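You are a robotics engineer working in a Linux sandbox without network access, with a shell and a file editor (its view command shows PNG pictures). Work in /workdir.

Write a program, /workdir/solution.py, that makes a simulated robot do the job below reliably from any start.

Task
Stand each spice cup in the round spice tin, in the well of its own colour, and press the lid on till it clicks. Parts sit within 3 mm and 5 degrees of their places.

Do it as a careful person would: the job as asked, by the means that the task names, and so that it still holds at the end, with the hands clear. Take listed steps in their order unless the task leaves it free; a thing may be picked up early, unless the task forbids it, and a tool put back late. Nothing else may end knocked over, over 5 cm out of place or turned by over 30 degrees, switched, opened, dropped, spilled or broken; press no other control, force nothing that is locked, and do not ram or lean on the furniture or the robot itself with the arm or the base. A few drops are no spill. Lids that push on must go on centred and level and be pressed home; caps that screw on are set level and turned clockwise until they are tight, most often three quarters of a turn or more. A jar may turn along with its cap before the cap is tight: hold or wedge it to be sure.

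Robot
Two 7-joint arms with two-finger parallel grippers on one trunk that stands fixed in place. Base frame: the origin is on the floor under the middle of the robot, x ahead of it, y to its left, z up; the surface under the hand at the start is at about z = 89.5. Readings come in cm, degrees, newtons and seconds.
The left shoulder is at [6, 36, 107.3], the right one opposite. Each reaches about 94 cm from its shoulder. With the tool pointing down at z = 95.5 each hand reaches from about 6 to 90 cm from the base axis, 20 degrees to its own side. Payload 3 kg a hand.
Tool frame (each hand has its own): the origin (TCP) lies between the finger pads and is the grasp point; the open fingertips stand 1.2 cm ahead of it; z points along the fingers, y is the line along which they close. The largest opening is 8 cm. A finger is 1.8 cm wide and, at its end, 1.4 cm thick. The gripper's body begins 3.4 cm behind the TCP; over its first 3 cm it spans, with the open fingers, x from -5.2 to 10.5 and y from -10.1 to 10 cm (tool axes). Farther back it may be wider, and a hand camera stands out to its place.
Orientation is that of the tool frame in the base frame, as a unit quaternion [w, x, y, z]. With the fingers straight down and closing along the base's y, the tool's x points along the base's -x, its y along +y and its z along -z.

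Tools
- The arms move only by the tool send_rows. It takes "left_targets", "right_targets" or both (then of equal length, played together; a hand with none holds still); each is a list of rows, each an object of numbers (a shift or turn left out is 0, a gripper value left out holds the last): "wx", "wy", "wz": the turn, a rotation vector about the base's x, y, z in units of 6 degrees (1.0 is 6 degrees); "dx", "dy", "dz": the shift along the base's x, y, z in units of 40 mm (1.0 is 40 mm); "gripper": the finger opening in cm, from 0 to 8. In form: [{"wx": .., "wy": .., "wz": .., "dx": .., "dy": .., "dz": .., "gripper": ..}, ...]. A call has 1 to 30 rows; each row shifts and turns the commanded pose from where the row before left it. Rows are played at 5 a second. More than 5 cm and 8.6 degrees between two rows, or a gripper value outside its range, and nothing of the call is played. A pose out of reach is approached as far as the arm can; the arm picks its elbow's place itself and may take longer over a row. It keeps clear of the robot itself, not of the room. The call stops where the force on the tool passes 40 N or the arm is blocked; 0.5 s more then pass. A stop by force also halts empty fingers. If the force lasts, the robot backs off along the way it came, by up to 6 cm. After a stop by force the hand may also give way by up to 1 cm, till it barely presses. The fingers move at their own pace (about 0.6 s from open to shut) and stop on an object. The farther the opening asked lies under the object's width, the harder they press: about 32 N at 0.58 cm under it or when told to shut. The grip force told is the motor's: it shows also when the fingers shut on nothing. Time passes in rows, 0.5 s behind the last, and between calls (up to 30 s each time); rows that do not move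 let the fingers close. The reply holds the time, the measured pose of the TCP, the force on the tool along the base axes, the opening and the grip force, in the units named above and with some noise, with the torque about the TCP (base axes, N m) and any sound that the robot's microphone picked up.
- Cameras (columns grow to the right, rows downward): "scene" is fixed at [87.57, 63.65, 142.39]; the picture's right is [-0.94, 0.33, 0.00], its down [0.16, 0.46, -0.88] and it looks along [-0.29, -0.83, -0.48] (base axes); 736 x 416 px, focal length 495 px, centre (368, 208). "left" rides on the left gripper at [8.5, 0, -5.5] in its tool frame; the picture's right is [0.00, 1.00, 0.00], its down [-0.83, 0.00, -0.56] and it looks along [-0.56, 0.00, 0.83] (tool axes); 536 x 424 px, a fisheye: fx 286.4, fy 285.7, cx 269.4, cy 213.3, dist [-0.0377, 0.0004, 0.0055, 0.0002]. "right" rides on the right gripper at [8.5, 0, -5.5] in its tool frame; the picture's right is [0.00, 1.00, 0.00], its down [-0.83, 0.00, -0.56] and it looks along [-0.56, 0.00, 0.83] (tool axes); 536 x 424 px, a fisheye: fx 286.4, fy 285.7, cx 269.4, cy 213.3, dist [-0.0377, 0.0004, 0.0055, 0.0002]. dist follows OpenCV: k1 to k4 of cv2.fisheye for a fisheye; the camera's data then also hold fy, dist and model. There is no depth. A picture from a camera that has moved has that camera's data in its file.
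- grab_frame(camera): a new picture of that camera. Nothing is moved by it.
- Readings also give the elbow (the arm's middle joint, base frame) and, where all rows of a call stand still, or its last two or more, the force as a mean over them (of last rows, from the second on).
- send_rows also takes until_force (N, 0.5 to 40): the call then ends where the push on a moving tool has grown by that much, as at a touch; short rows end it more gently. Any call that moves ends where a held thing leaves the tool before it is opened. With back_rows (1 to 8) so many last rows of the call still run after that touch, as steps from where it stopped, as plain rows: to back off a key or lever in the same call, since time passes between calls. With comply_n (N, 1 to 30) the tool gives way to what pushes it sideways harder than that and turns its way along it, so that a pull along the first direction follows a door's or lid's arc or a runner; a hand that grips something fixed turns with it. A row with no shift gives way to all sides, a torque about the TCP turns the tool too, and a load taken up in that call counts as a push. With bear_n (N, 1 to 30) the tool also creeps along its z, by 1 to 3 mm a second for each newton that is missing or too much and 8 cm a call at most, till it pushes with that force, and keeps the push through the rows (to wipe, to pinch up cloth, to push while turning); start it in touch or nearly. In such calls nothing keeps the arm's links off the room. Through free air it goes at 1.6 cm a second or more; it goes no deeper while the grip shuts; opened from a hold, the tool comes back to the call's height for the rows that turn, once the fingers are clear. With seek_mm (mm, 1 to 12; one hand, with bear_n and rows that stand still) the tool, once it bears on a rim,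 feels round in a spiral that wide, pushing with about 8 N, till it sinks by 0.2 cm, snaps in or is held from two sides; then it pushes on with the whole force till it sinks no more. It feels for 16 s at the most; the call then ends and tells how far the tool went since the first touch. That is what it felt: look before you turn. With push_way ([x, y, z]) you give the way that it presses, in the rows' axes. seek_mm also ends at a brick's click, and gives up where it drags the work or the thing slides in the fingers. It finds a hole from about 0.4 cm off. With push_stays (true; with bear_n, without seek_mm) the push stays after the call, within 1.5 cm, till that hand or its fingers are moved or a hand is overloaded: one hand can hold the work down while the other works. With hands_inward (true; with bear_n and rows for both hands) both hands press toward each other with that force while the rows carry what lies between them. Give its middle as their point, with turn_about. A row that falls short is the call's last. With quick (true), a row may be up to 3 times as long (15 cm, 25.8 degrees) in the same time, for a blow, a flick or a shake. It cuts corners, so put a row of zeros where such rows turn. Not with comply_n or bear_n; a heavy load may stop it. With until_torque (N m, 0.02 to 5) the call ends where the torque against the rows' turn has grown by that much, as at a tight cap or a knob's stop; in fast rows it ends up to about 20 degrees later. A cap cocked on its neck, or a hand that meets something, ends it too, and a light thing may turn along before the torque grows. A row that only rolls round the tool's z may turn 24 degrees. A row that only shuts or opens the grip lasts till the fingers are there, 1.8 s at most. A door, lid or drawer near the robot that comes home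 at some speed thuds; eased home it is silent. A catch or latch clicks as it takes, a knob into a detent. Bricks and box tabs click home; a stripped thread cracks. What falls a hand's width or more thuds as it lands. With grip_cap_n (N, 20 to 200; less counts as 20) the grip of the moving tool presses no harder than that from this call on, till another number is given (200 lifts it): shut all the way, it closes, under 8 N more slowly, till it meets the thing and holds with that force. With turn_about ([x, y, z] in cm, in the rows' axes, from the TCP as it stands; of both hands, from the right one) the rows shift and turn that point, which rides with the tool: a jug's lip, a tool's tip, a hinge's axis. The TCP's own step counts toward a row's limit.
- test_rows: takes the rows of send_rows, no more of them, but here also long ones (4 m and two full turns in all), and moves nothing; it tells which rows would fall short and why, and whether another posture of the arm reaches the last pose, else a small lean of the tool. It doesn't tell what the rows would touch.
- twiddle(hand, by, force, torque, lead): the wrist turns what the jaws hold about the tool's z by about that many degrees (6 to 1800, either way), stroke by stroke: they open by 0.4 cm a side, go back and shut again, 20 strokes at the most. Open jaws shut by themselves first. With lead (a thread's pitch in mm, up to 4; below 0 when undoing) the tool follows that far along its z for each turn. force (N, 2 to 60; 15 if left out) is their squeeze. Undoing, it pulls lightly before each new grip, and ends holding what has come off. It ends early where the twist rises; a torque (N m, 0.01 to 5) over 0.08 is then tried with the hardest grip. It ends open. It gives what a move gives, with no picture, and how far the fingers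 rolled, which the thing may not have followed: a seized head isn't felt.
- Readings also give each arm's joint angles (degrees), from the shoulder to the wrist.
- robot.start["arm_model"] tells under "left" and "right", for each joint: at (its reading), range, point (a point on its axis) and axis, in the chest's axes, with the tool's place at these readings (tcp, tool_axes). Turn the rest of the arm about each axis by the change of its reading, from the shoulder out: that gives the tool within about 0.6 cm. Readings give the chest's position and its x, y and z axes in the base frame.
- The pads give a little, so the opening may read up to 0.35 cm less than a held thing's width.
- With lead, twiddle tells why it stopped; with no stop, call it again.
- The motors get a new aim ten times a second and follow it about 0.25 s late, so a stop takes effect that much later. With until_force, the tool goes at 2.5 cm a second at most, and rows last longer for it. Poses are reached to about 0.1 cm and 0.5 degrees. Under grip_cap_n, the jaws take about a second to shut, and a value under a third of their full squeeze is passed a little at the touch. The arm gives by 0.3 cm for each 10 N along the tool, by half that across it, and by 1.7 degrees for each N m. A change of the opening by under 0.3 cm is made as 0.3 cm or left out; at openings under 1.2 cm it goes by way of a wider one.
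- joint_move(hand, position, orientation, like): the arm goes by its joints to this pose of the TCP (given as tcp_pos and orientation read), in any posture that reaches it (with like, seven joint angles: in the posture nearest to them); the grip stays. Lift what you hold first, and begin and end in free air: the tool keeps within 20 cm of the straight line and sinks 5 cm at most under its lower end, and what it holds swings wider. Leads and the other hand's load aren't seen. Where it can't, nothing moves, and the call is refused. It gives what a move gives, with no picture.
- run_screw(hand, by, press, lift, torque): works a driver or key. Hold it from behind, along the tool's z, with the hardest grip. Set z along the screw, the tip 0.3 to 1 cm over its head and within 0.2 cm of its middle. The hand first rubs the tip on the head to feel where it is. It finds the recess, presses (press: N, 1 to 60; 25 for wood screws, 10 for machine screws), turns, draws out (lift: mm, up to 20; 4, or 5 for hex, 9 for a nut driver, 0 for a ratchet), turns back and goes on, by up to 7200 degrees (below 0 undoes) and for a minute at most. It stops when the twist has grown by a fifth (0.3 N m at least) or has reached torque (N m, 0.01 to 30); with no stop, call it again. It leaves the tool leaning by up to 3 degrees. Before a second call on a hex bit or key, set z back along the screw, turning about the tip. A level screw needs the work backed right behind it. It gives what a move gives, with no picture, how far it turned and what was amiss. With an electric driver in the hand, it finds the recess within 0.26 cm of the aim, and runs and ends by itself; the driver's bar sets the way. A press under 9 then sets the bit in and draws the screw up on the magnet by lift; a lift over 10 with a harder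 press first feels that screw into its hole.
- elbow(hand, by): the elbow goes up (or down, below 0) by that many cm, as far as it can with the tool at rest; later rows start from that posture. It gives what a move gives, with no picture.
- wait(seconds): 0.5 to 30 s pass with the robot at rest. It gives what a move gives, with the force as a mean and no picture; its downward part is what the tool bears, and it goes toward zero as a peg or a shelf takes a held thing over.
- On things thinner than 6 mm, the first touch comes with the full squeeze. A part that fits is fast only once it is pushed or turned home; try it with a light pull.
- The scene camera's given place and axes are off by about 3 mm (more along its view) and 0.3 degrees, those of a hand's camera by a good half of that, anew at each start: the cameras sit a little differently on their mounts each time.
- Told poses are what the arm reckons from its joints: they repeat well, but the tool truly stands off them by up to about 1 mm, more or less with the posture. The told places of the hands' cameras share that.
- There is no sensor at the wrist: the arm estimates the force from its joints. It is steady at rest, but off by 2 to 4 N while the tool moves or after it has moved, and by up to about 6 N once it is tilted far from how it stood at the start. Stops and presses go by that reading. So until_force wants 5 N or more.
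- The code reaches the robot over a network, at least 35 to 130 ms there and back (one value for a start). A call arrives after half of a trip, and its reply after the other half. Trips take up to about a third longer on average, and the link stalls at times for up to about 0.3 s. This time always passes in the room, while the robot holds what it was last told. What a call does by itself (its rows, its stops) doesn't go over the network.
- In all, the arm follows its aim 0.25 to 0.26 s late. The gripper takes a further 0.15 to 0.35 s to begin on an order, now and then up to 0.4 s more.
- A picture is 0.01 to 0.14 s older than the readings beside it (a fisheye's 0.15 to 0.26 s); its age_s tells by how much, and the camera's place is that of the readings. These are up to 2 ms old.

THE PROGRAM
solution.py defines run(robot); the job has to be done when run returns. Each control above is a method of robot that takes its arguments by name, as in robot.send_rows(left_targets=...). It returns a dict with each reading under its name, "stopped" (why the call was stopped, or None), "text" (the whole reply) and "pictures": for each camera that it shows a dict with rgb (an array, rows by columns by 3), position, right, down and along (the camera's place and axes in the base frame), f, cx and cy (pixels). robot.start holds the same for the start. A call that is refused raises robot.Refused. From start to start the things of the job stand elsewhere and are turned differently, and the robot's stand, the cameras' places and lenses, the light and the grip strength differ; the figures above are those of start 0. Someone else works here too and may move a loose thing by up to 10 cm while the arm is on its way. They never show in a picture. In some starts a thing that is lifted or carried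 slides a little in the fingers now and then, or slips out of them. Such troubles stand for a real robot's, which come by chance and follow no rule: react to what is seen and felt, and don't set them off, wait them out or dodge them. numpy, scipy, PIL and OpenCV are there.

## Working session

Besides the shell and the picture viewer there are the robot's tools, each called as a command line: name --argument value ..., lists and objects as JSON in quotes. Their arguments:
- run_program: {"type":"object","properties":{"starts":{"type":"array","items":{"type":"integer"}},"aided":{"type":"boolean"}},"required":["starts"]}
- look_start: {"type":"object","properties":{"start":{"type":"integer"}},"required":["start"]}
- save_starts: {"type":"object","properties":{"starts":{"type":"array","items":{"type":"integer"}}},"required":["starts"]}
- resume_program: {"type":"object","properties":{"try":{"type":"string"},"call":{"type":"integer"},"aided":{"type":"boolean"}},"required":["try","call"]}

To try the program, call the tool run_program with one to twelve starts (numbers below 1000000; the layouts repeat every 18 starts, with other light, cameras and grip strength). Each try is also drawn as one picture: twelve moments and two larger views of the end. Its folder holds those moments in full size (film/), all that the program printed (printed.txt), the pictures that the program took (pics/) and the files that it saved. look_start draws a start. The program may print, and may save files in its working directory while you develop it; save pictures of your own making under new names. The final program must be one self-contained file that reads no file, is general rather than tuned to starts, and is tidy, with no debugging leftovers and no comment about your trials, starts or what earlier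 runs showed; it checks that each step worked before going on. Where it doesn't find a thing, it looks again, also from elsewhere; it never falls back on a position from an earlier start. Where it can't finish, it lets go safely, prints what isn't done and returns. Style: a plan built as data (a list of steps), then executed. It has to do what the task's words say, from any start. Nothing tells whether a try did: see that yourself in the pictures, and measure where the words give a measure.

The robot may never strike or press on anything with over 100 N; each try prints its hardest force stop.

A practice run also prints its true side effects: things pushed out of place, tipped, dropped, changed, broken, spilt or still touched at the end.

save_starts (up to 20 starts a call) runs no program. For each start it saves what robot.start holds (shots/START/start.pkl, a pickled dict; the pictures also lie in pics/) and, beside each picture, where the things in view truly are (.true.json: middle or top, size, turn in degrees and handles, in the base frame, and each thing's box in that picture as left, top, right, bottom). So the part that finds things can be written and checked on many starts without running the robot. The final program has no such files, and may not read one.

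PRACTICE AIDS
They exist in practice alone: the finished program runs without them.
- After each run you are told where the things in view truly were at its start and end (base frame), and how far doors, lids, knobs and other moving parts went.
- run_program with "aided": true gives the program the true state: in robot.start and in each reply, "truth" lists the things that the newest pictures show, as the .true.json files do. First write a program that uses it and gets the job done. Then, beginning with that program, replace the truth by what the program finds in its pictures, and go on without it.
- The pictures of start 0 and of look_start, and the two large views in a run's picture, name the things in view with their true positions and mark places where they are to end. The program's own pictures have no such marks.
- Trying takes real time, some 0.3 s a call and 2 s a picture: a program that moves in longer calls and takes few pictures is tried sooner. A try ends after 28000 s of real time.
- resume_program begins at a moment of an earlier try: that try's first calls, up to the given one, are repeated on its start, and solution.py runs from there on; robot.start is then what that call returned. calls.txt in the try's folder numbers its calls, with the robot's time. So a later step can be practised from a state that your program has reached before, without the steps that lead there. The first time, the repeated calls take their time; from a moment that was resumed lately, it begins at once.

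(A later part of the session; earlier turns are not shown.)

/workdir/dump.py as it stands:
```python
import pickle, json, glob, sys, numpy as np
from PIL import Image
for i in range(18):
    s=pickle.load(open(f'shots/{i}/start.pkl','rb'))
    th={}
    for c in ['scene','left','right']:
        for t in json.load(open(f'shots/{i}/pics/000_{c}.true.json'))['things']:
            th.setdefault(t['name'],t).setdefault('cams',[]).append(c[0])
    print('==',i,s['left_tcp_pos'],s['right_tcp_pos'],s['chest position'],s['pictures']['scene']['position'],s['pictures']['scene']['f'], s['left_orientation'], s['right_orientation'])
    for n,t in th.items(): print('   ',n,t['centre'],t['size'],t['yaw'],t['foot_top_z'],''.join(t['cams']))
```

```bash
cd /workdir; sed -i "s/print('   ',n,t\['centre'\].*/print('   ',n,t.get('centre'),t.get('size'),t.get('yaw'),t.get('foot_top_z'),''.join(t['cams']), '' if 'size' in t else t)/" dump.py; python3 dump.py
```

```text
== 0 [55.82, 23.73, 116.54] [62.85, -28.34, 124.59] [-0.01, 0.01, 107.3] [ 87.57  63.65 142.39] 495.4 [0.0, 0.0, 1.0, 0.0] [0.0, 0.0, 1.0, 0.0]
    spice tin [73.9, -26.9, 92.3] [17.5, 17.5, 5.6] 170.0 [89.5, 95.1] slr 
    turmeric cup [71.4, 15.7, 91.9] [4.7, 4.7, 4.9] 108.0 [89.5, 94.4] slr 
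    chilli cup [76.9, -10.3, 91.9] [4.7, 4.7, 4.9] -35.0 [89.5, 94.4] slr 
    elachi cup [66.8, -10.4, 91.9] [4.7, 4.7, 4.9] 87.0 [89.5, 94.4] slr 
    salt cup [75.1, -0.5, 91.9] [4.7, 4.7, 4.9] 48.0 [89.5, 94.4] slr 
    jeera cup [59.8, -9.6, 91.9] [4.7, 4.7, 4.9] -163.0 [89.5, 94.4] slr 
    pepper cup [87.3, 12.8, 91.9] [4.7, 4.7, 4.9] -55.0 [89.5, 94.4] slr 
    cloves cup [61.3, -0.1, 91.9] [4.7, 4.7, 4.9] -108.0 [89.5, 94.4] slr 
    masala cup [61.0, 10.1, 91.9] [5.8, 5.8, 4.9] -82.0 [89.5, 94.4] slr 
    spice tin lid [73.5, -50.5, 91.5] [18.3, 18.3, 4.0] 18.0 [89.5, 93.5] slr 
    water jug [95.0, -19.3, 97.0] [15.6, 10.7, 15.0] 90.0 [89.5, 104.5] slr 
== 1 [58.87, 27.13, 117.6] [60.78, -23.26, 115.88] [0.0, 0.02, 107.3] [ 23.47 -90.79 138.41] 521.8 [0.0, 0.001, 1.0, -0.001] [0.0, -0.001, 1.0, 0.0]
    spice tin [62.0, -22.2, 92.3] [17.5, 17.5, 5.6] 0.0 [89.5, 95.1] slr 
    turmeric cup [54.4, -2.9, 91.9] [4.7, 4.7, 4.9] -141.0 [89.5, 94.4] slr 
    chilli cup [78.8, -7.1, 91.9] [4.7, 4.7, 4.9] -65.0 [89.5, 94.4] slr 
    elachi cup [57.9, 18.8, 91.9] [4.7, 4.7, 4.9] -121.0 [89.5, 94.4] slr 
    salt cup [61.2, 8.8, 91.9] [4.7, 4.7, 4.9] -102.0 [89.5, 94.4] slr 
    jeera cup [62.4, -6.4, 91.9] [4.7, 4.7, 4.9] -107.0 [89.5, 94.4] slr 
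    pepper cup [70.8, 0.9, 91.9] [4.7, 4.7, 4.9] 68.0 [89.5, 94.4] slr 
    cloves cup [70.3, -8.3, 91.9] [4.7, 4.7, 4.9] 39.0 [89.5, 94.4] slr 
    masala cup [73.6, 19.9, 91.9] [5.8, 5.8, 4.9] -91.0 [89.5, 94.4] slr 
    spice tin lid [66.3, -45.1, 91.5] [18.3, 18.3, 4.0] 102.0 [89.5, 93.5] slr 
    water jug [90.0, -14.3, 97.0] [15.6, 10.7, 15.0] 90.0 [89.5, 104.5] slr 
    dial [85.0, -49.0, 94.3] None None None slr {'name': 'dial', 'centre': [85.0, -49.0, 94.3], 'moves': 'turns', 'axis': [0.0, 0.0, -1.0], 'pivot': [85.0, -49.0, 93.4], 'now': 0.0, 'shut_open': [0.0, 355.0], 'box': [612, 263, 661, 299], 'cams': ['s', 'l', 'r']}
    fourth bench drawer [72.9, -31.3, 76.2] None None None slr {'name': 'fourth bench drawer', 'centre': [72.9, -31.3, 76.2], 'handles': [[49.1, -31.3, 78.8]], 'moves': 'slides', 'axis': [-1.0, 0.0, 0.0], 'now': 0.0, 'shut_open': [0.0, 39.0], 'box': [337, 260, 449, 416], 'cams': ['s', 'l', 'r']}
    enamel mug [85.0, 50.9, 93.8] [12.1, 8.2, 8.5] 90.0 [89.5, 98.0] slr 
    filter tap [101.1, -35.0, 108.7] None None None slr {'name': 'filter tap', 'centre': [101.1, -35.0, 108.7], 'handles': [[100.6, -35.0, 109.7]], 'moves': 'turns', 'axis': [0.0, 1.0, 0.0], 'pivot': [102.0, -35.0, 106.8], 'now': -0.0, 'shut_open': [0.0, 50.0], 'box': [652, 130, 664, 152], 'cams': ['s', 'l', 'r']}
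    cup of amasi starter [85.0, 3.0, 92.8] [6.0, 5.8, 6.5] -90.0 [89.5, 96.0] slr 
== 2 [45.67, 16.35, 124.68] [49.07, -25.91, 115.25] [-0.02, -0.0, 107.31] [ 53.83  70.9  122.62] 571.5 [0.0, 0.0, 1.0, 0.0] [0.0, -0.001, 1.0, 0.0]
    spice tin [64.4, -26.1, 92.3] [17.5, 17.5, 5.6] -88.0 [89.5, 95.1] slr 
    turmeric cup [55.7, 5.7, 91.9] [4.7, 4.7, 4.9] -91.0 [89.5, 94.4] slr 
    chilli cup [78.2, -24.0, 91.9] [4.7, 4.7, 4.9] -156.0 [89.5, 94.4] slr 
    elachi cup [67.5, -7.2, 91.9] [4.7, 4.7, 4.9] -72.0 [89.5, 94.4] slr 
    salt cup [54.9, 16.1, 91.9] [4.7, 4.7, 4.9] 147.0 [89.5, 94.4] slr 
    jeera cup [75.9, -12.2, 91.9] [4.7, 4.7, 4.9] -113.0 [89.5, 94.4] slr 
    pepper cup [74.3, 13.3, 91.9] [4.7, 4.7, 4.9] -125.0 [89.5, 94.4] slr 
    cloves cup [56.8, -9.8, 91.9] [4.7, 4.7, 4.9] 162.0 [89.5, 94.4] slr 
    masala cup [66.3, 2.4, 91.9] [5.8, 5.8, 4.9] -21.0 [89.5, 94.4] slr 
    spice tin lid [65.8, -49.8, 91.5] [18.3, 18.3, 4.0] 42.0 [89.5, 93.5] slr 
== 3 [64.1, 26.56, 117.67] [63.96, -26.45, 119.44] [-0.0, 0.0, 107.29] [ 22.62  67.1  140.29] 562.2 [0.0, 0.0, 1.0, 0.0] [0.001, -0.001, 1.0, -0.001]
    spice tin [66.0, -15.5, 92.3] [17.5, 17.5, 5.6] -90.0 [89.5, 95.1] slr 
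    turmeric cup [56.5, 21.6, 91.9] [4.7, 4.7, 4.9] -162.0 [89.5, 94.4] slr 
    chilli cup [64.1, 6.5, 91.9] [4.7, 4.7, 4.9] 168.0 [89.5, 94.4] slr 
    elachi cup [56.8, 8.6, 91.9] [4.7, 4.7, 4.9] -104.0 [89.5, 94.4] slr 
    salt cup [53.5, -13.1, 91.9] [4.7, 4.7, 4.9] -85.0 [89.5, 94.4] slr 
    jeera cup [70.9, 22.9, 91.9] [4.7, 4.7, 4.9] -50.0 [89.5, 94.4] slr 
    pepper cup [54.1, -0.6, 91.9] [4.7, 4.7, 4.9] -5.0 [89.5, 94.4] slr 
    cloves cup [66.2, -2.5, 91.9] [4.7, 4.7, 4.9] 84.0 [89.5, 94.4] slr 
    masala cup [75.7, 4.8, 91.9] [5.8, 5.8, 4.9] -90.0 [89.5, 94.4] slr 
    spice tin lid [69.5, -37.1, 91.5] [18.3, 18.3, 4.0] 2.0 [89.5, 93.5] slr 
    dial [85.0, -44.0, 94.3] None None None slr {'name': 'dial', 'centre': [85.0, -44.0, 94.3], 'moves': 'turns', 'axis': [0.0, 0.0, -1.0], 'pivot': [85.0, -44.0, 93.4], 'now': 0.0, 'shut_open': [0.0, 355.0], 'box': [328, 147, 354, 164], 'cams': ['s', 'l', 'r']}
    cup of amasi starter [85.0, 8.0, 92.8] [6.0, 5.8, 6.5] -90.0 [89.5, 96.0] slr 
    filter tap [101.1, -30.0, 108.7] None None None slr {'name': 'filter tap', 'centre': [101.1, -30.0, 108.7], 'handles': [[100.6, -30.0, 109.7]], 'moves': 'turns', 'axis': [0.0, 1.0, 0.0], 'pivot': [102.0, -30.0, 106.8], 'now': -0.0, 'shut_open': [0.0, 50.0], 'cams': ['s', 'l', 'r']}
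    kitchen timer [85.0, -44.0, 91.2] [6.2, 6.2, 3.4] -90.0 [89.5, 92.9] slr 
    water jug [90.0, -9.3, 97.0] [15.6, 10.7, 15.0] 90.0 [89.5, 104.5] slr 
    third bench drawer [72.9, 21.2, 76.2] None None None slr {'name': 'third bench drawer', 'centre': [72.9, 21.2, 76.2], 'handles': [[49.1, 21.3, 78.8]], 'moves': 'slides', 'axis': [-1.0, 0.0, 0.0], 'now': 0.0, 'shut_open': [0.0, 39.0], 'box': [327, 333, 388, 416], 'cams': ['s', 'l', 'r']}
== 4 [56.1, 21.41, 121.95] [47.77, -24.76, 119.99] [-0.01, 0.0, 107.3] [  5.85 -86.28 123.06] 571.5 [0.0, 0.0, 1.0, 0.0] [0.0, 0.0, 1.0, 0.0]
    spice tin [62.5, -21.0, 92.3] [17.5, 17.5, 5.6] -86.0 [89.5, 95.1] slr 
    turmeric cup [54.6, 9.1, 91.9] [4.7, 4.7, 4.9] -140.0 [89.5, 94.4] slr 
    chilli cup [79.0, -19.7, 91.9] [4.7, 4.7, 4.9] -178.0 [89.5, 94.4] slr 
    elachi cup [66.9, 3.3, 91.9] [4.7, 4.7, 4.9] -82.0 [89.5, 94.4] slr 
    salt cup [73.2, -5.5, 91.9] [4.7, 4.7, 4.9] 58.0 [89.5, 94.4] slr 
    jeera cup [56.6, -3.3, 91.9] [4.7, 4.7, 4.9] -111.0 [89.5, 94.4] slr 
    pepper cup [68.8, 16.1, 91.9] [4.7, 4.7, 4.9] -142.0 [89.5, 94.4] slr 
    cloves cup [64.4, -5.6, 91.9] [4.7, 4.7, 4.9] -104.0 [89.5, 94.4] slr 
    masala cup [60.1, 17.8, 91.9] [5.8, 5.8, 4.9] 66.0 [89.5, 94.4] slr 
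    spice tin lid [66.7, -45.3, 91.5] [18.3, 18.3, 4.0] -32.0 [89.5, 93.5] slr 
== 5 [47.19, 29.87, 114.77] [49.81, -18.57, 118.15] [-0.01, 0.02, 107.31] [124.46  49.74 140.03] 523.6 [0.001, -0.001, 1.0, 0.0] [0.0, 0.0, 1.0, 0.0]
    spice tin [67.6, -10.0, 92.3] [17.5, 17.5, 5.6] -93.0 [89.5, 95.1] slr 
    turmeric cup [63.5, 19.1, 91.9] [4.7, 4.7, 4.9] -90.0 [89.5, 94.4] slr 
    chilli cup [59.5, 10.4, 91.9] [4.7, 4.7, 4.9] 42.0 [89.5, 94.4] slr 
    elachi cup [73.5, 16.9, 91.9] [4.7, 4.7, 4.9] -7.0 [89.5, 94.4] slr 
    salt cup [78.9, 29.8, 91.9] [4.7, 4.7, 4.9] 86.0 [89.5, 94.4] slr 
    jeera cup [61.5, 3.3, 91.9] [4.7, 4.7, 4.9] -91.0 [89.5, 94.4] slr 
    pepper cup [69.3, 30.4, 91.9] [4.7, 4.7, 4.9] 117.0 [89.5, 94.4] slr 
    cloves cup [82.5, -1.6, 91.9] [4.7, 4.7, 4.9] 70.0 [89.5, 94.4] slr 
    masala cup [80.5, 8.8, 91.9] [5.8, 5.8, 4.9] 159.0 [89.5, 94.4] slr 
    spice tin lid [69.0, -32.7, 91.5] [18.3, 18.3, 4.0] -174.0 [89.5, 93.5] slr 
== 6 [58.09, 37.18, 115.88] [62.51, -15.55, 124.38] [0.01, 0.0, 107.31] [108.83  61.71 144.22] 527.5 [0.0, 0.0, 1.0, 0.0] [0.001, 0.004, 1.0, 0.003]
    spice tin [65.2, -5.7, 92.3] [17.5, 17.5, 5.6] -81.0 [89.5, 95.1] slr 
    turmeric cup [67.3, 25.5, 91.9] [4.7, 4.7, 4.9] 99.0 [89.5, 94.4] slr 
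    chilli cup [76.0, 25.8, 91.9] [4.7, 4.7, 4.9] 89.0 [89.5, 94.4] slr 
    elachi cup [57.2, 16.7, 91.9] [4.7, 4.7, 4.9] -74.0 [89.5, 94.4] slr 
    salt cup [76.3, 9.1, 91.9] [4.7, 4.7, 4.9] 33.0 [89.5, 94.4] slr 
    jeera cup [55.8, 9.9, 91.9] [4.7, 4.7, 4.9] -92.0 [89.5, 94.4] slr 
    pepper cup [74.6, 17.4, 91.9] [4.7, 4.7, 4.9] -83.0 [89.5, 94.4] slr 
    cloves cup [66.9, 13.4, 91.9] [4.7, 4.7, 4.9] -110.0 [89.5, 94.4] slr 
    masala cup [57.7, 25.3, 91.9] [5.8, 5.8, 4.9] -5.0 [89.5, 94.4] slr 
    spice tin lid [65.0, -31.3, 91.5] [18.3, 18.3, 4.0] -112.0 [89.5, 93.5] slr 
    cup of amasi starter [85.0, 18.0, 92.8] [6.0, 5.8, 6.5] -90.0 [89.5, 96.0] slr 
    dial [85.0, -34.0, 94.3] None None None slr {'name': 'dial', 'centre': [85.0, -34.0, 94.3], 'moves': 'turns', 'axis': [0.0, 0.0, -1.0], 'pivot': [85.0, -34.0, 93.4], 'now': 0.0, 'shut_open': [0.0, 355.0], 'box': [94, 197, 132, 223], 'cams': ['s', 'l', 'r']}
    filter tap [101.1, -20.0, 108.7] None None None slr {'name': 'filter tap', 'centre': [101.1, -20.0, 108.7], 'handles': [[100.6, -20.0, 109.7]], 'moves': 'turns', 'axis': [0.0, 1.0, 0.0], 'pivot': [102.0, -20.0, 106.8], 'now': -0.0, 'shut_open': [0.0, 50.0], 'box': [2, 181, 15, 209], 'cams': ['s', 'l', 'r']}
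    third bench drawer [72.9, 31.2, 76.2] None None None slr {'name': 'third bench drawer', 'centre': [72.9, 31.2, 76.2], 'handles': [[49.1, 31.2, 78.8]], 'moves': 'slides', 'axis': [-1.0, 0.0, 0.0], 'now': 0.0, 'shut_open': [0.0, 39.0], 'cams': ['s', 'l', 'r']}
    water jug [90.0, 0.7, 97.0] [15.6, 10.7, 15.0] 90.0 [89.5, 104.5] slr 
    kitchen timer [85.0, -34.0, 91.2] [6.2, 6.2, 3.4] -90.0 [89.5, 92.9] slr 
== 7 [56.04, 28.25, 116.16] [50.2, -16.25, 120.96] [-0.01, -0.03, 107.31] [ 94.45  65.02 132.34] 521.6 [0.0, 0.0, 1.0, 0.0] [0.0, -0.001, 1.0, 0.0]
    spice tin [64.6, -14.3, 92.3] [17.5, 17.5, 5.6] -100.0 [89.5, 95.1] slr 
    turmeric cup [56.1, 12.8, 91.9] [4.7, 4.7, 4.9] -108.0 [89.5, 94.4] slr 
    chilli cup [79.8, -5.8, 91.9] [4.7, 4.7, 4.9] -177.0 [89.5, 94.4] slr 
    elachi cup [60.7, 0.2, 91.9] [4.7, 4.7, 4.9] 168.0 [89.5, 94.4] slr 
    salt cup [56.8, 24.3, 91.9] [4.7, 4.7, 4.9] -160.0 [89.5, 94.4] slr 
    jeera cup [63.1, 8.0, 91.9] [4.7, 4.7, 4.9] 175.0 [89.5, 94.4] slr 
    pepper cup [68.9, 22.1, 91.9] [4.7, 4.7, 4.9] -128.0 [89.5, 94.4] slr 
    cloves cup [74.5, 2.3, 91.9] [4.7, 4.7, 4.9] -175.0 [89.5, 94.4] slr 
    masala cup [73.9, 12.8, 91.9] [5.8, 5.8, 4.9] -92.0 [89.5, 94.4] slr 
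    spice tin lid [63.1, -36.9, 91.5] [18.3, 18.3, 4.0] -170.0 [89.5, 93.5] slr 
    cup of amasi starter [85.0, 8.0, 92.8] [6.0, 5.8, 6.5] -90.0 [89.5, 96.0] slr 
    third bench drawer [72.9, 21.2, 76.2] None None None slr {'name': 'third bench drawer', 'centre': [72.9, 21.2, 76.2], 'handles': [[49.1, 21.3, 78.8]], 'moves': 'slides', 'axis': [-1.0, 0.0, 0.0], 'now': 0.0, 'shut_open': [0.0, 39.0], 'cams': ['s', 'l', 'r']}
== 8 [51.58, 26.53, 114.05] [63.62, -22.88, 122.73] [-0.01, -0.0, 107.3] [ 86.9  -90.16 138.64] 571.5 [0.001, 0.0, 1.0, -0.001] [0.0, 0.0, 1.0, 0.0]
    spice tin [62.5, -11.1, 92.3] [17.5, 17.5, 5.6] -89.0 [89.5, 95.1] slr 
    turmeric cup [62.1, 29.0, 91.9] [4.7, 4.7, 4.9] -67.0 [89.5, 94.4] slr 
    chilli cup [79.9, -3.4, 91.9] [4.7, 4.7, 4.9] 23.0 [89.5, 94.4] slr 
    elachi cup [58.4, 11.4, 91.9] [4.7, 4.7, 4.9] -111.0 [89.5, 94.4] slr 
    salt cup [77.6, 29.7, 91.9] [4.7, 4.7, 4.9] -87.0 [89.5, 94.4] slr 
    jeera cup [56.9, 3.9, 91.9] [4.7, 4.7, 4.9] -90.0 [89.5, 94.4] slr 
    pepper cup [81.8, -16.9, 91.9] [4.7, 4.7, 4.9] -2.0 [89.5, 94.4] slr 
    cloves cup [72.2, 5.0, 91.9] [4.7, 4.7, 4.9] -89.0 [89.5, 94.4] slr 
    masala cup [70.2, 16.6, 91.9] [5.8, 5.8, 4.9] -6.0 [89.5, 94.4] slr 
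    spice tin lid [64.3, -35.3, 91.5] [18.3, 18.3, 4.0] -29.0 [89.5, 93.5] slr 
    dial [85.0, -39.0, 94.3] None None None slr {'name': 'dial', 'centre': [85.0, -39.0, 94.3], 'moves': 'turns', 'axis': [0.0, 0.0, -1.0], 'pivot': [85.0, -39.0, 93.4], 'now': 0.0, 'shut_open': [0.0, 355.0], 'box': [476, 357, 534, 409], 'cams': ['s', 'l', 'r']}
    filter tap [101.1, -25.0, 108.7] None None None slr {'name': 'filter tap', 'centre': [101.1, -25.0, 108.7], 'handles': [[100.6, -25.0, 109.7]], 'moves': 'turns', 'axis': [0.0, 1.0, 0.0], 'pivot': [102.0, -25.0, 106.8], 'now': -0.0, 'shut_open': [0.0, 50.0], 'box': [671, 218, 687, 253], 'cams': ['s', 'l', 'r']}
    kitchen timer [85.0, -39.0, 91.2] [6.2, 6.2, 3.4] -90.0 [89.5, 92.9] slr 
    cup of amasi starter [85.0, 13.0, 92.8] [6.0, 5.8, 6.5] -90.0 [89.5, 96.0] slr 
    water jug [90.0, -4.3, 97.0] [15.6, 10.7, 15.0] 90.0 [89.5, 104.5] slr 
    third bench drawer [72.9, 26.2, 76.2] None None None slr {'name': 'third bench drawer', 'centre': [72.9, 26.2, 76.2], 'handles': [[49.1, 26.3, 78.8]], 'moves': 'slides', 'axis': [-1.0, 0.0, 0.0], 'now': 0.0, 'shut_open': [0.0, 39.0], 'cams': ['s', 'l', 'r']}
== 9 [47.43, 26.61, 121.03] [53.76, -18.58, 123.77] [0.0, 0.0, 107.31] [ 88.14 112.13 156.69] 571.5 [0.0, -0.001, 1.0, 0.0] [-0.001, 0.001, 1.0, 0.0]
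    spice tin [76.0, -10.5, 92.3] [17.5, 17.5, 5.6] -90.0 [89.5, 95.1] slr 
    turmeric cup [62.0, -2.8, 91.9] [4.7, 4.7, 4.9] -20.0 [89.5, 94.4] slr 
    chilli cup [78.5, 16.1, 91.9] [4.7, 4.7, 4.9] 142.0 [89.5, 94.4] slr 
    elachi cup [75.5, 24.5, 91.9] [4.7, 4.7, 4.9] -179.0 [89.5, 94.4] slr 
    salt cup [67.3, 25.9, 91.9] [4.7, 4.7, 4.9] -144.0 [89.5, 94.4] slr 
    jeera cup [66.7, 5.8, 91.9] [4.7, 4.7, 4.9] -53.0 [89.5, 94.4] slr 
    pepper cup [86.7, 4.9, 91.9] [4.7, 4.7, 4.9] -167.0 [89.5, 94.4] slr 
    cloves cup [76.4, 7.7, 91.9] [4.7, 4.7, 4.9] -106.0 [89.5, 94.4] slr 
    masala cup [86.2, 30.4, 91.9] [5.8, 5.8, 4.9] -48.0 [89.5, 94.4] slr 
    spice tin lid [73.8, -31.6, 91.5] [18.3, 18.3, 4.0] 79.0 [89.5, 93.5] slr 
== 10 [58.53, 11.62, 118.81] [53.94, -33.36, 114.01] [0.01, 0.0, 107.28] [ 97.57  57.95 132.42] 498.0 [0.0, 0.001, 1.0, 0.0] [-0.001, 0.0, 1.0, 0.0]
    spice tin [67.2, -24.3, 92.3] [17.5, 17.5, 5.6] -90.0 [89.5, 95.1] slr 
    turmeric cup [58.8, 3.3, 91.9] [4.7, 4.7, 4.9] -32.0 [89.5, 94.4] slr 
    chilli cup [80.6, -21.8, 91.9] [4.7, 4.7, 4.9] -163.0 [89.5, 94.4] slr 
    elachi cup [62.4, -3.8, 91.9] [4.7, 4.7, 4.9] -90.0 [89.5, 94.4] slr 
    salt cup [62.2, 12.8, 91.9] [4.7, 4.7, 4.9] -124.0 [89.5, 94.4] slr 
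    jeera cup [65.0, -10.3, 91.9] [4.7, 4.7, 4.9] -89.0 [89.5, 94.4] slr 
    pepper cup [74.0, -11.0, 91.9] [4.7, 4.7, 4.9] -75.0 [89.5, 94.4] slr 
    cloves cup [79.5, 12.9, 91.9] [4.7, 4.7, 4.9] -27.0 [89.5, 94.4] slr 
    masala cup [73.1, 3.7, 91.9] [5.8, 5.8, 4.9] -88.0 [89.5, 94.4] slr 
    spice tin lid [70.3, -49.8, 91.5] [18.3, 18.3, 4.0] 55.0 [89.5, 93.5] slr 
    cup of amasi starter [90.0, -2.0, 92.8] [6.0, 5.8, 6.5] -90.0 [89.5, 96.0] slr 
    fourth bench drawer [77.9, -36.3, 76.2] None None None slr {'name': 'fourth bench drawer', 'centre': [77.9, -36.3, 76.2], 'handles': [[54.1, -36.3, 78.8]], 'moves': 'slides', 'axis': [-1.0, 0.0, 0.0], 'now': 0.0, 'shut_open': [0.0, 39.0], 'cams': ['s', 'l', 'r']}
== 11 [51.57, 24.24, 122.39] [57.33, -25.79, 115.35] [-0.01, -0.01, 107.31] [ 27.34  66.33 132.4 ] 571.5 [0.0, 0.0, 1.0, 0.0] [0.0, 0.0, 1.0, 0.0]
    spice tin [73.4, -10.9, 92.3] [17.5, 17.5, 5.6] -100.0 [89.5, 95.1] slr 
    turmeric cup [67.9, 19.8, 91.9] [4.7, 4.7, 4.9] 5.0 [89.5, 94.4] slr 
    chilli cup [92.5, -17.6, 91.9] [4.7, 4.7, 4.9] -161.0 [89.5, 94.4] slr 
    elachi cup [64.3, 11.3, 91.9] [4.7, 4.7, 4.9] -159.0 [89.5, 94.4] slr 
    salt cup [71.5, 29.7, 91.9] [4.7, 4.7, 4.9] 91.0 [89.5, 94.4] slr 
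    jeera cup [67.8, 3.7, 91.9] [4.7, 4.7, 4.9] -87.0 [89.5, 94.4] slr 
    pepper cup [74.2, 10.5, 91.9] [4.7, 4.7, 4.9] -88.0 [89.5, 94.4] slr 
    cloves cup [82.5, 7.9, 91.9] [4.7, 4.7, 4.9] -131.0 [89.5, 94.4] slr 
    masala cup [77.4, 17.9, 91.9] [5.8, 5.8, 4.9] -86.0 [89.5, 94.4] slr 
    spice tin lid [77.0, -33.9, 91.5] [18.3, 18.3, 4.0] 0.0 [89.5, 93.5] slr 
== 12 [52.12, 25.6, 121.08] [61.71, -23.92, 113.96] [-0.0, 0.0, 107.3] [ 74.36  80.43 122.74] 566.7 [0.0, -0.001, 1.0, 0.0] [0.0, 0.0, 1.0, -0.001]
    spice tin [71.0, -10.5, 92.3] [17.5, 17.5, 5.6] -90.0 [89.5, 95.1] slr 
    turmeric cup [71.7, 15.8, 91.9] [4.7, 4.7, 4.9] -43.0 [89.5, 94.4] slr 
    chilli cup [80.1, 12.9, 91.9] [4.7, 4.7, 4.9] 123.0 [89.5, 94.4] slr 
    elachi cup [63.5, 12.7, 91.9] [4.7, 4.7, 4.9] 105.0 [89.5, 94.4] slr 
    salt cup [63.5, 30.1, 91.9] [4.7, 4.7, 4.9] 149.0 [89.5, 94.4] slr 
    jeera cup [62.4, 5.0, 91.9] [4.7, 4.7, 4.9] -83.0 [89.5, 94.4] slr 
    pepper cup [72.1, 5.7, 91.9] [4.7, 4.7, 4.9] -12.0 [89.5, 94.4] slr 
    cloves cup [86.7, -17.2, 91.9] [4.7, 4.7, 4.9] -7.0 [89.5, 94.4] slr 
    masala cup [80.8, 22.8, 91.9] [5.8, 5.8, 4.9] -80.0 [89.5, 94.4] slr 
    spice tin lid [68.5, -31.6, 91.5] [18.3, 18.3, 4.0] 82.0 [89.5, 93.5] slr 
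    dial [90.0, -39.0, 94.3] None None None slr {'name': 'dial', 'centre': [90.0, -39.0, 94.3], 'moves': 'turns', 'axis': [0.0, 0.0, -1.0], 'pivot': [90.0, -39.0, 93.4], 'now': 0.0, 'shut_open': [0.0, 355.0], 'box': [146, 198, 179, 216], 'cams': ['s', 'l', 'r']}
    kitchen timer [90.0, -39.0, 91.2] [6.2, 6.2, 3.4] -90.0 [89.5, 92.9] slr 
    fourth bench drawer [77.9, -21.3, 76.2] None None None slr {'name': 'fourth bench drawer', 'centre': [77.9, -21.3, 76.2], 'handles': [[54.1, -21.3, 78.8]], 'moves': 'slides', 'axis': [-1.0, 0.0, 0.0], 'now': 0.0, 'shut_open': [0.0, 39.0], 'cams': ['s', 'l', 'r']}
    water jug [95.0, -4.3, 97.0] [15.6, 10.7, 15.0] 90.0 [89.5, 104.5] slr 
    filter tap [106.1, -25.0, 108.7] None None None slr {'name': 'filter tap', 'centre': [106.1, -25.0, 108.7], 'handles': [[105.6, -25.0, 109.7]], 'moves': 'turns', 'axis': [0.0, 1.0, 0.0], 'pivot': [107.0, -25.0, 106.8], 'now': -0.0, 'shut_open': [0.0, 50.0], 'box': [39, 138, 53, 160], 'cams': ['s', 'l', 'r']}
== 13 [49.41, 16.34, 124.02] [50.26, -33.71, 114.34] [0.0, -0.0, 107.31] [ 99.02  60.65 128.48] 544.7 [0.0, 0.0, 1.0, 0.0] [0.001, 0.0, 1.0, 0.0]
    spice tin [63.0, -20.2, 92.3] [17.5, 17.5, 5.6] -87.0 [89.5, 95.1] slr 
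    turmeric cup [65.6, 20.9, 91.9] [4.7, 4.7, 4.9] 18.0 [89.5, 94.4] slr 
    chilli cup [79.0, -16.3, 91.9] [4.7, 4.7, 4.9] -18.0 [89.5, 94.4] slr 
    elachi cup [56.1, -2.2, 91.9] [4.7, 4.7, 4.9] -122.0 [89.5, 94.4] slr 
    salt cup [63.3, 10.2, 91.9] [4.7, 4.7, 4.9] -16.0 [89.5, 94.4] slr 
    jeera cup [55.6, 11.6, 91.9] [4.7, 4.7, 4.9] -171.0 [89.5, 94.4] slr 
    pepper cup [76.4, -4.0, 91.9] [4.7, 4.7, 4.9] -41.0 [89.5, 94.4] slr 
    cloves cup [67.9, -1.4, 91.9] [4.7, 4.7, 4.9] 55.0 [89.5, 94.4] slr 
    masala cup [72.8, 7.7, 91.9] [5.8, 5.8, 4.9] -152.0 [89.5, 94.4] slr 
    spice tin lid [65.4, -44.9, 91.5] [18.3, 18.3, 4.0] 57.0 [89.5, 93.5] slr 
    dial [85.0, -49.0, 94.3] None None None slr {'name': 'dial', 'centre': [85.0, -49.0, 94.3], 'moves': 'turns', 'axis': [0.0, 0.0, -1.0], 'pivot': [85.0, -49.0, 93.4], 'now': 0.0, 'shut_open': [0.0, 355.0], 'box': [106, 200, 141, 209], 'cams': ['s', 'l', 'r']}
    kitchen timer [85.0, -49.0, 91.2] [6.2, 6.2, 3.4] -90.0 [89.5, 92.9] slr 
    fourth bench drawer [72.9, -31.3, 76.2] None None None slr {'name': 'fourth bench drawer', 'centre': [72.9, -31.3, 76.2], 'handles': [[49.1, -31.3, 78.8]], 'moves': 'slides', 'axis': [-1.0, 0.0, 0.0], 'now': 0.0, 'shut_open': [0.0, 39.0], 'cams': ['s', 'l', 'r']}
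== 14 [53.14, 13.6, 121.84] [53.77, -31.61, 119.77] [-0.0, 0.01, 107.29] [  1.83 -89.09 131.02] 571.5 [0.0, 0.0, 1.0, 0.0] [0.0, 0.0, 1.0, 0.0]
    spice tin [70.9, -20.4, 92.3] [17.5, 17.5, 5.6] 93.0 [89.5, 95.1] slr 
    turmeric cup [66.1, 17.1, 91.9] [4.7, 4.7, 4.9] 62.0 [89.5, 94.4] slr 
    chilli cup [75.1, -2.7, 91.9] [4.7, 4.7, 4.9] 164.0 [89.5, 94.4] slr 
    elachi cup [78.0, 20.1, 91.9] [4.7, 4.7, 4.9] -112.0 [89.5, 94.4] slr 
    salt cup [63.3, 7.3, 91.9] [4.7, 4.7, 4.9] -180.0 [89.5, 94.4] slr 
    jeera cup [57.3, 16.3, 91.9] [4.7, 4.7, 4.9] 122.0 [89.5, 94.4] slr 
    pepper cup [56.5, -4.8, 91.9] [4.7, 4.7, 4.9] -24.0 [89.5, 94.4] slr 
    cloves cup [64.7, -3.1, 91.9] [4.7, 4.7, 4.9] -81.0 [89.5, 94.4] slr 
    masala cup [76.2, 7.3, 91.9] [5.8, 5.8, 4.9] 162.0 [89.5, 94.4] slr 
    spice tin lid [68.5, -43.7, 91.5] [18.3, 18.3, 4.0] -68.0 [89.5, 93.5] slr 
    dial [85.0, -49.0, 94.3] None None None slr {'name': 'dial', 'centre': [85.0, -49.0, 94.3], 'moves': 'turns', 'axis': [0.0, 0.0, -1.0], 'pivot': [85.0, -49.0, 93.4], 'now': 0.0, 'shut_open': [0.0, 355.0], 'box': [609, 254, 654, 282], 'cams': ['s', 'l', 'r']}
    cup of amasi starter [85.0, 3.0, 92.8] [6.0, 5.8, 6.5] -90.0 [89.5, 96.0] slr 
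== 15 [64.32, 22.81, 123.59] [51.23, -20.05, 115.22] [0.0, 0.01, 107.31] [ 19.24  57.8  132.22] 571.5 [0.001, 0.001, 1.0, 0.0] [0.0, 0.0, 1.0, 0.0]
    spice tin [71.0, -15.5, 92.3] [17.5, 17.5, 5.6] -90.0 [89.5, 95.1] slr 
    turmeric cup [73.0, -0.1, 91.9] [4.7, 4.7, 4.9] -83.0 [89.5, 94.4] slr 
    chilli cup [82.9, -1.9, 91.9] [4.7, 4.7, 4.9] 158.0 [89.5, 94.4] slr 
    elachi cup [78.8, 14.6, 91.9] [4.7, 4.7, 4.9] 61.0 [89.5, 94.4] slr 
    salt cup [61.0, 3.0, 91.9] [4.7, 4.7, 4.9] 74.0 [89.5, 94.4] slr 
    jeera cup [62.0, 16.1, 91.9] [4.7, 4.7, 4.9] 176.0 [89.5, 94.4] slr 
    pepper cup [70.2, 20.4, 91.9] [4.7, 4.7, 4.9] -145.0 [89.5, 94.4] slr 
    cloves cup [84.8, -14.0, 91.9] [4.7, 4.7, 4.9] -116.0 [89.5, 94.4] slr 
    masala cup [68.6, 7.1, 91.9] [5.8, 5.8, 4.9] -90.0 [89.5, 94.4] slr 
    spice tin lid [72.0, -37.9, 91.5] [18.3, 18.3, 4.0] -17.0 [89.5, 93.5] slr 
    cup of amasi starter [90.0, 8.0, 92.8] [6.0, 5.8, 6.5] -90.0 [89.5, 96.0] slr 
== 16 [48.63, 22.5, 115.1] [54.89, -28.13, 120.97] [-0.01, 0.01, 107.3] [  7.15  54.17 121.1 ] 571.5 [-0.001, 0.001, 1.0, -0.001] [0.001, 0.0, 1.0, 0.0]
    spice tin [66.0, -15.5, 92.3] [17.5, 17.5, 5.6] -90.0 [89.5, 95.1] slr 
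    turmeric cup [54.9, 21.7, 91.9] [4.7, 4.7, 4.9] 130.0 [89.5, 94.4] slr 
    chilli cup [78.7, -2.2, 91.9] [4.7, 4.7, 4.9] -91.0 [89.5, 94.4] slr 
    elachi cup [84.8, 16.1, 91.9] [4.7, 4.7, 4.9] 50.0 [89.5, 94.4] slr 
    salt cup [63.2, 5.7, 91.9] [4.7, 4.7, 4.9] 120.0 [89.5, 94.4] slr 
    jeera cup [64.1, 21.4, 91.9] [4.7, 4.7, 4.9] -104.0 [89.5, 94.4] slr 
    pepper cup [74.5, 6.0, 91.9] [4.7, 4.7, 4.9] 66.0 [89.5, 94.4] slr 
    cloves cup [60.5, -2.6, 91.9] [4.7, 4.7, 4.9] 5.0 [89.5, 94.4] slr 
    masala cup [74.0, 20.9, 91.9] [5.8, 5.8, 4.9] -172.0 [89.5, 94.4] slr 
    spice tin lid [68.7, -36.1, 91.5] [18.3, 18.3, 4.0] 176.0 [89.5, 93.5] slr 
    dial [85.0, -44.0, 94.3] None None None slr {'name': 'dial', 'centre': [85.0, -44.0, 94.3], 'moves': 'turns', 'axis': [0.0, 0.0, -1.0], 'pivot': [85.0, -44.0, 93.4], 'now': 0.0, 'shut_open': [0.0, 355.0], 'box': [428, 194, 456, 210], 'cams': ['s', 'l', 'r']}
== 17 [54.98, 22.05, 118.0] [66.8, -20.28, 115.77] [0.01, 0.02, 107.31] [ 12.4   66.63 124.44] 571.5 [0.0, 0.0, 1.0, 0.0] [0.0, 0.0, 1.0, 0.0]
    spice tin [66.0, -10.5, 92.3] [17.5, 17.5, 5.6] -90.0 [89.5, 95.1] slr 
    turmeric cup [57.3, 6.0, 91.9] [4.7, 4.7, 4.9] 65.0 [89.5, 94.4] slr 
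    chilli cup [65.5, 3.1, 91.9] [4.7, 4.7, 4.9] 31.0 [89.5, 94.4] slr 
    elachi cup [63.6, 18.4, 91.9] [4.7, 4.7, 4.9] -4.0 [89.5, 94.4] slr 
    salt cup [73.5, 5.3, 91.9] [4.7, 4.7, 4.9] -106.0 [89.5, 94.4] slr 
    jeera cup [59.7, 32.4, 91.9] [4.7, 4.7, 4.9] 143.0 [89.5, 94.4] slr 
    pepper cup [65.9, 10.5, 91.9] [4.7, 4.7, 4.9] -85.0 [89.5, 94.4] slr 
    cloves cup [80.8, 22.0, 91.9] [4.7, 4.7, 4.9] -169.0 [89.5, 94.4] slr 
    masala cup [72.0, 20.3, 91.9] [5.8, 5.8, 4.9] 151.0 [89.5, 94.4] slr 
    spice tin lid [67.6, -32.6, 91.5] [18.3, 18.3, 4.0] 10.0 [89.5, 93.5] slr 
    dial [85.0, -39.0, 94.3] None None None slr {'name': 'dial', 'centre': [85.0, -39.0, 94.3], 'moves': 'turns', 'axis': [0.0, 0.0, -1.0], 'pivot': [85.0, -39.0, 93.4], 'now': 0.0, 'shut_open': [0.0, 355.0], 'box': [395, 179, 423, 195], 'cams': ['s', 'l', 'r']}
    water jug [90.0, -4.3, 97.0] [15.6, 10.7, 15.0] 90.0 [89.5, 104.5] slr 
    filter tap [101.1, -25.0, 108.7] None None None slr {'name': 'filter tap', 'centre': [101.1, -25.0, 108.7], 'handles': [[100.6, -25.0, 109.7]], 'moves': 'turns', 'axis': [0.0, 1.0, 0.0], 'pivot': [102.0, -25.0, 106.8], 'now': -0.0, 'shut_open': [0.0, 50.0], 'box': [308, 115, 319, 132], 'cams': ['s', 'l', 'r']}
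    kitchen timer [85.0, -39.0, 91.2] [6.2, 6.2, 3.4] -90.0 [89.5, 92.9] slr 
    fourth bench drawer [72.9, -21.3, 76.2] None None None slr {'name': 'fourth bench drawer', 'centre': [72.9, -21.3, 76.2], 'handles': [[49.1, -21.3, 78.8]], 'moves': 'slides', 'axis': [-1.0, 0.0, 0.0], 'now': 0.0, 'shut_open': [0.0, 39.0], 'box': [419, 252, 550, 403], 'cams': ['s', 'l', 'r']}
    cup of amasi starter [85.0, 13.0, 92.8] [6.0, 5.8, 6.5] -90.0 [89.5, 96.0] slr 
```

View /workdir/view/m0.png

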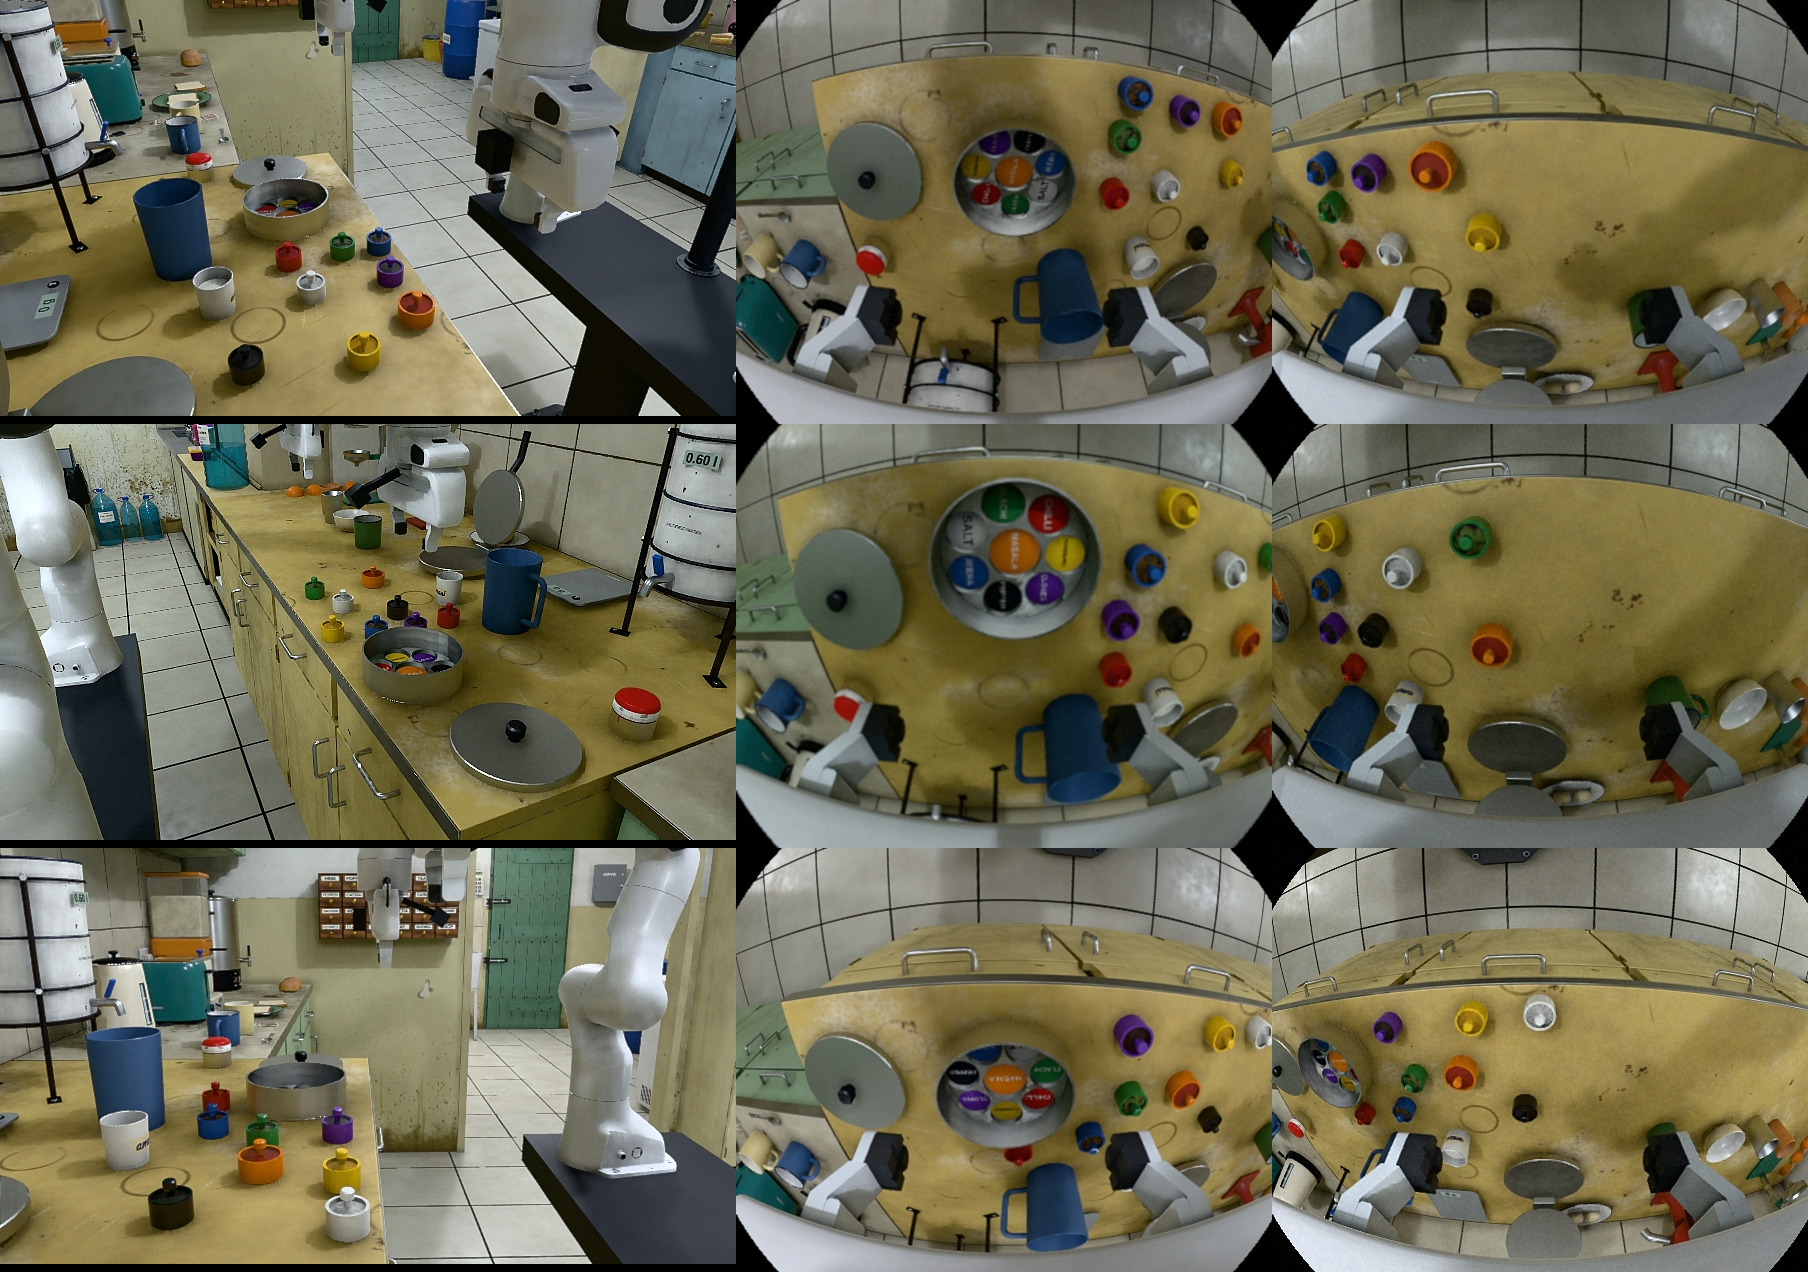

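```bash
cd /workdir; cat > mont2.py <<'E'
import pickle, numpy as np
from PIL import Image
ims=[pickle.load(open(f'shots/{i}/start.pkl','rb'))['pictures']['right']['rgb'] for i in range(3,18)]
ims=[im[20:330,40:536] for im in ims]
rows=[np.hstack(ims[k*4:k*4+4]+[np.zeros_like(ims[0])]*(4-len(ims[k*4:k*4+4]))) for k in range(4)]
Image.fromarray(np.vstack(rows)).save('view/r.png')
s=pickle.load(open(f'shots/1/start.pkl','rb'))['pictures']['scene']['rgb']
a=Image.fromarray(s[130:380,290:610]).resize((1280,1000),Image.LANCZOS); a.save('view/z.png')
E
python3 mont2.py
```

```text
(no output)
```

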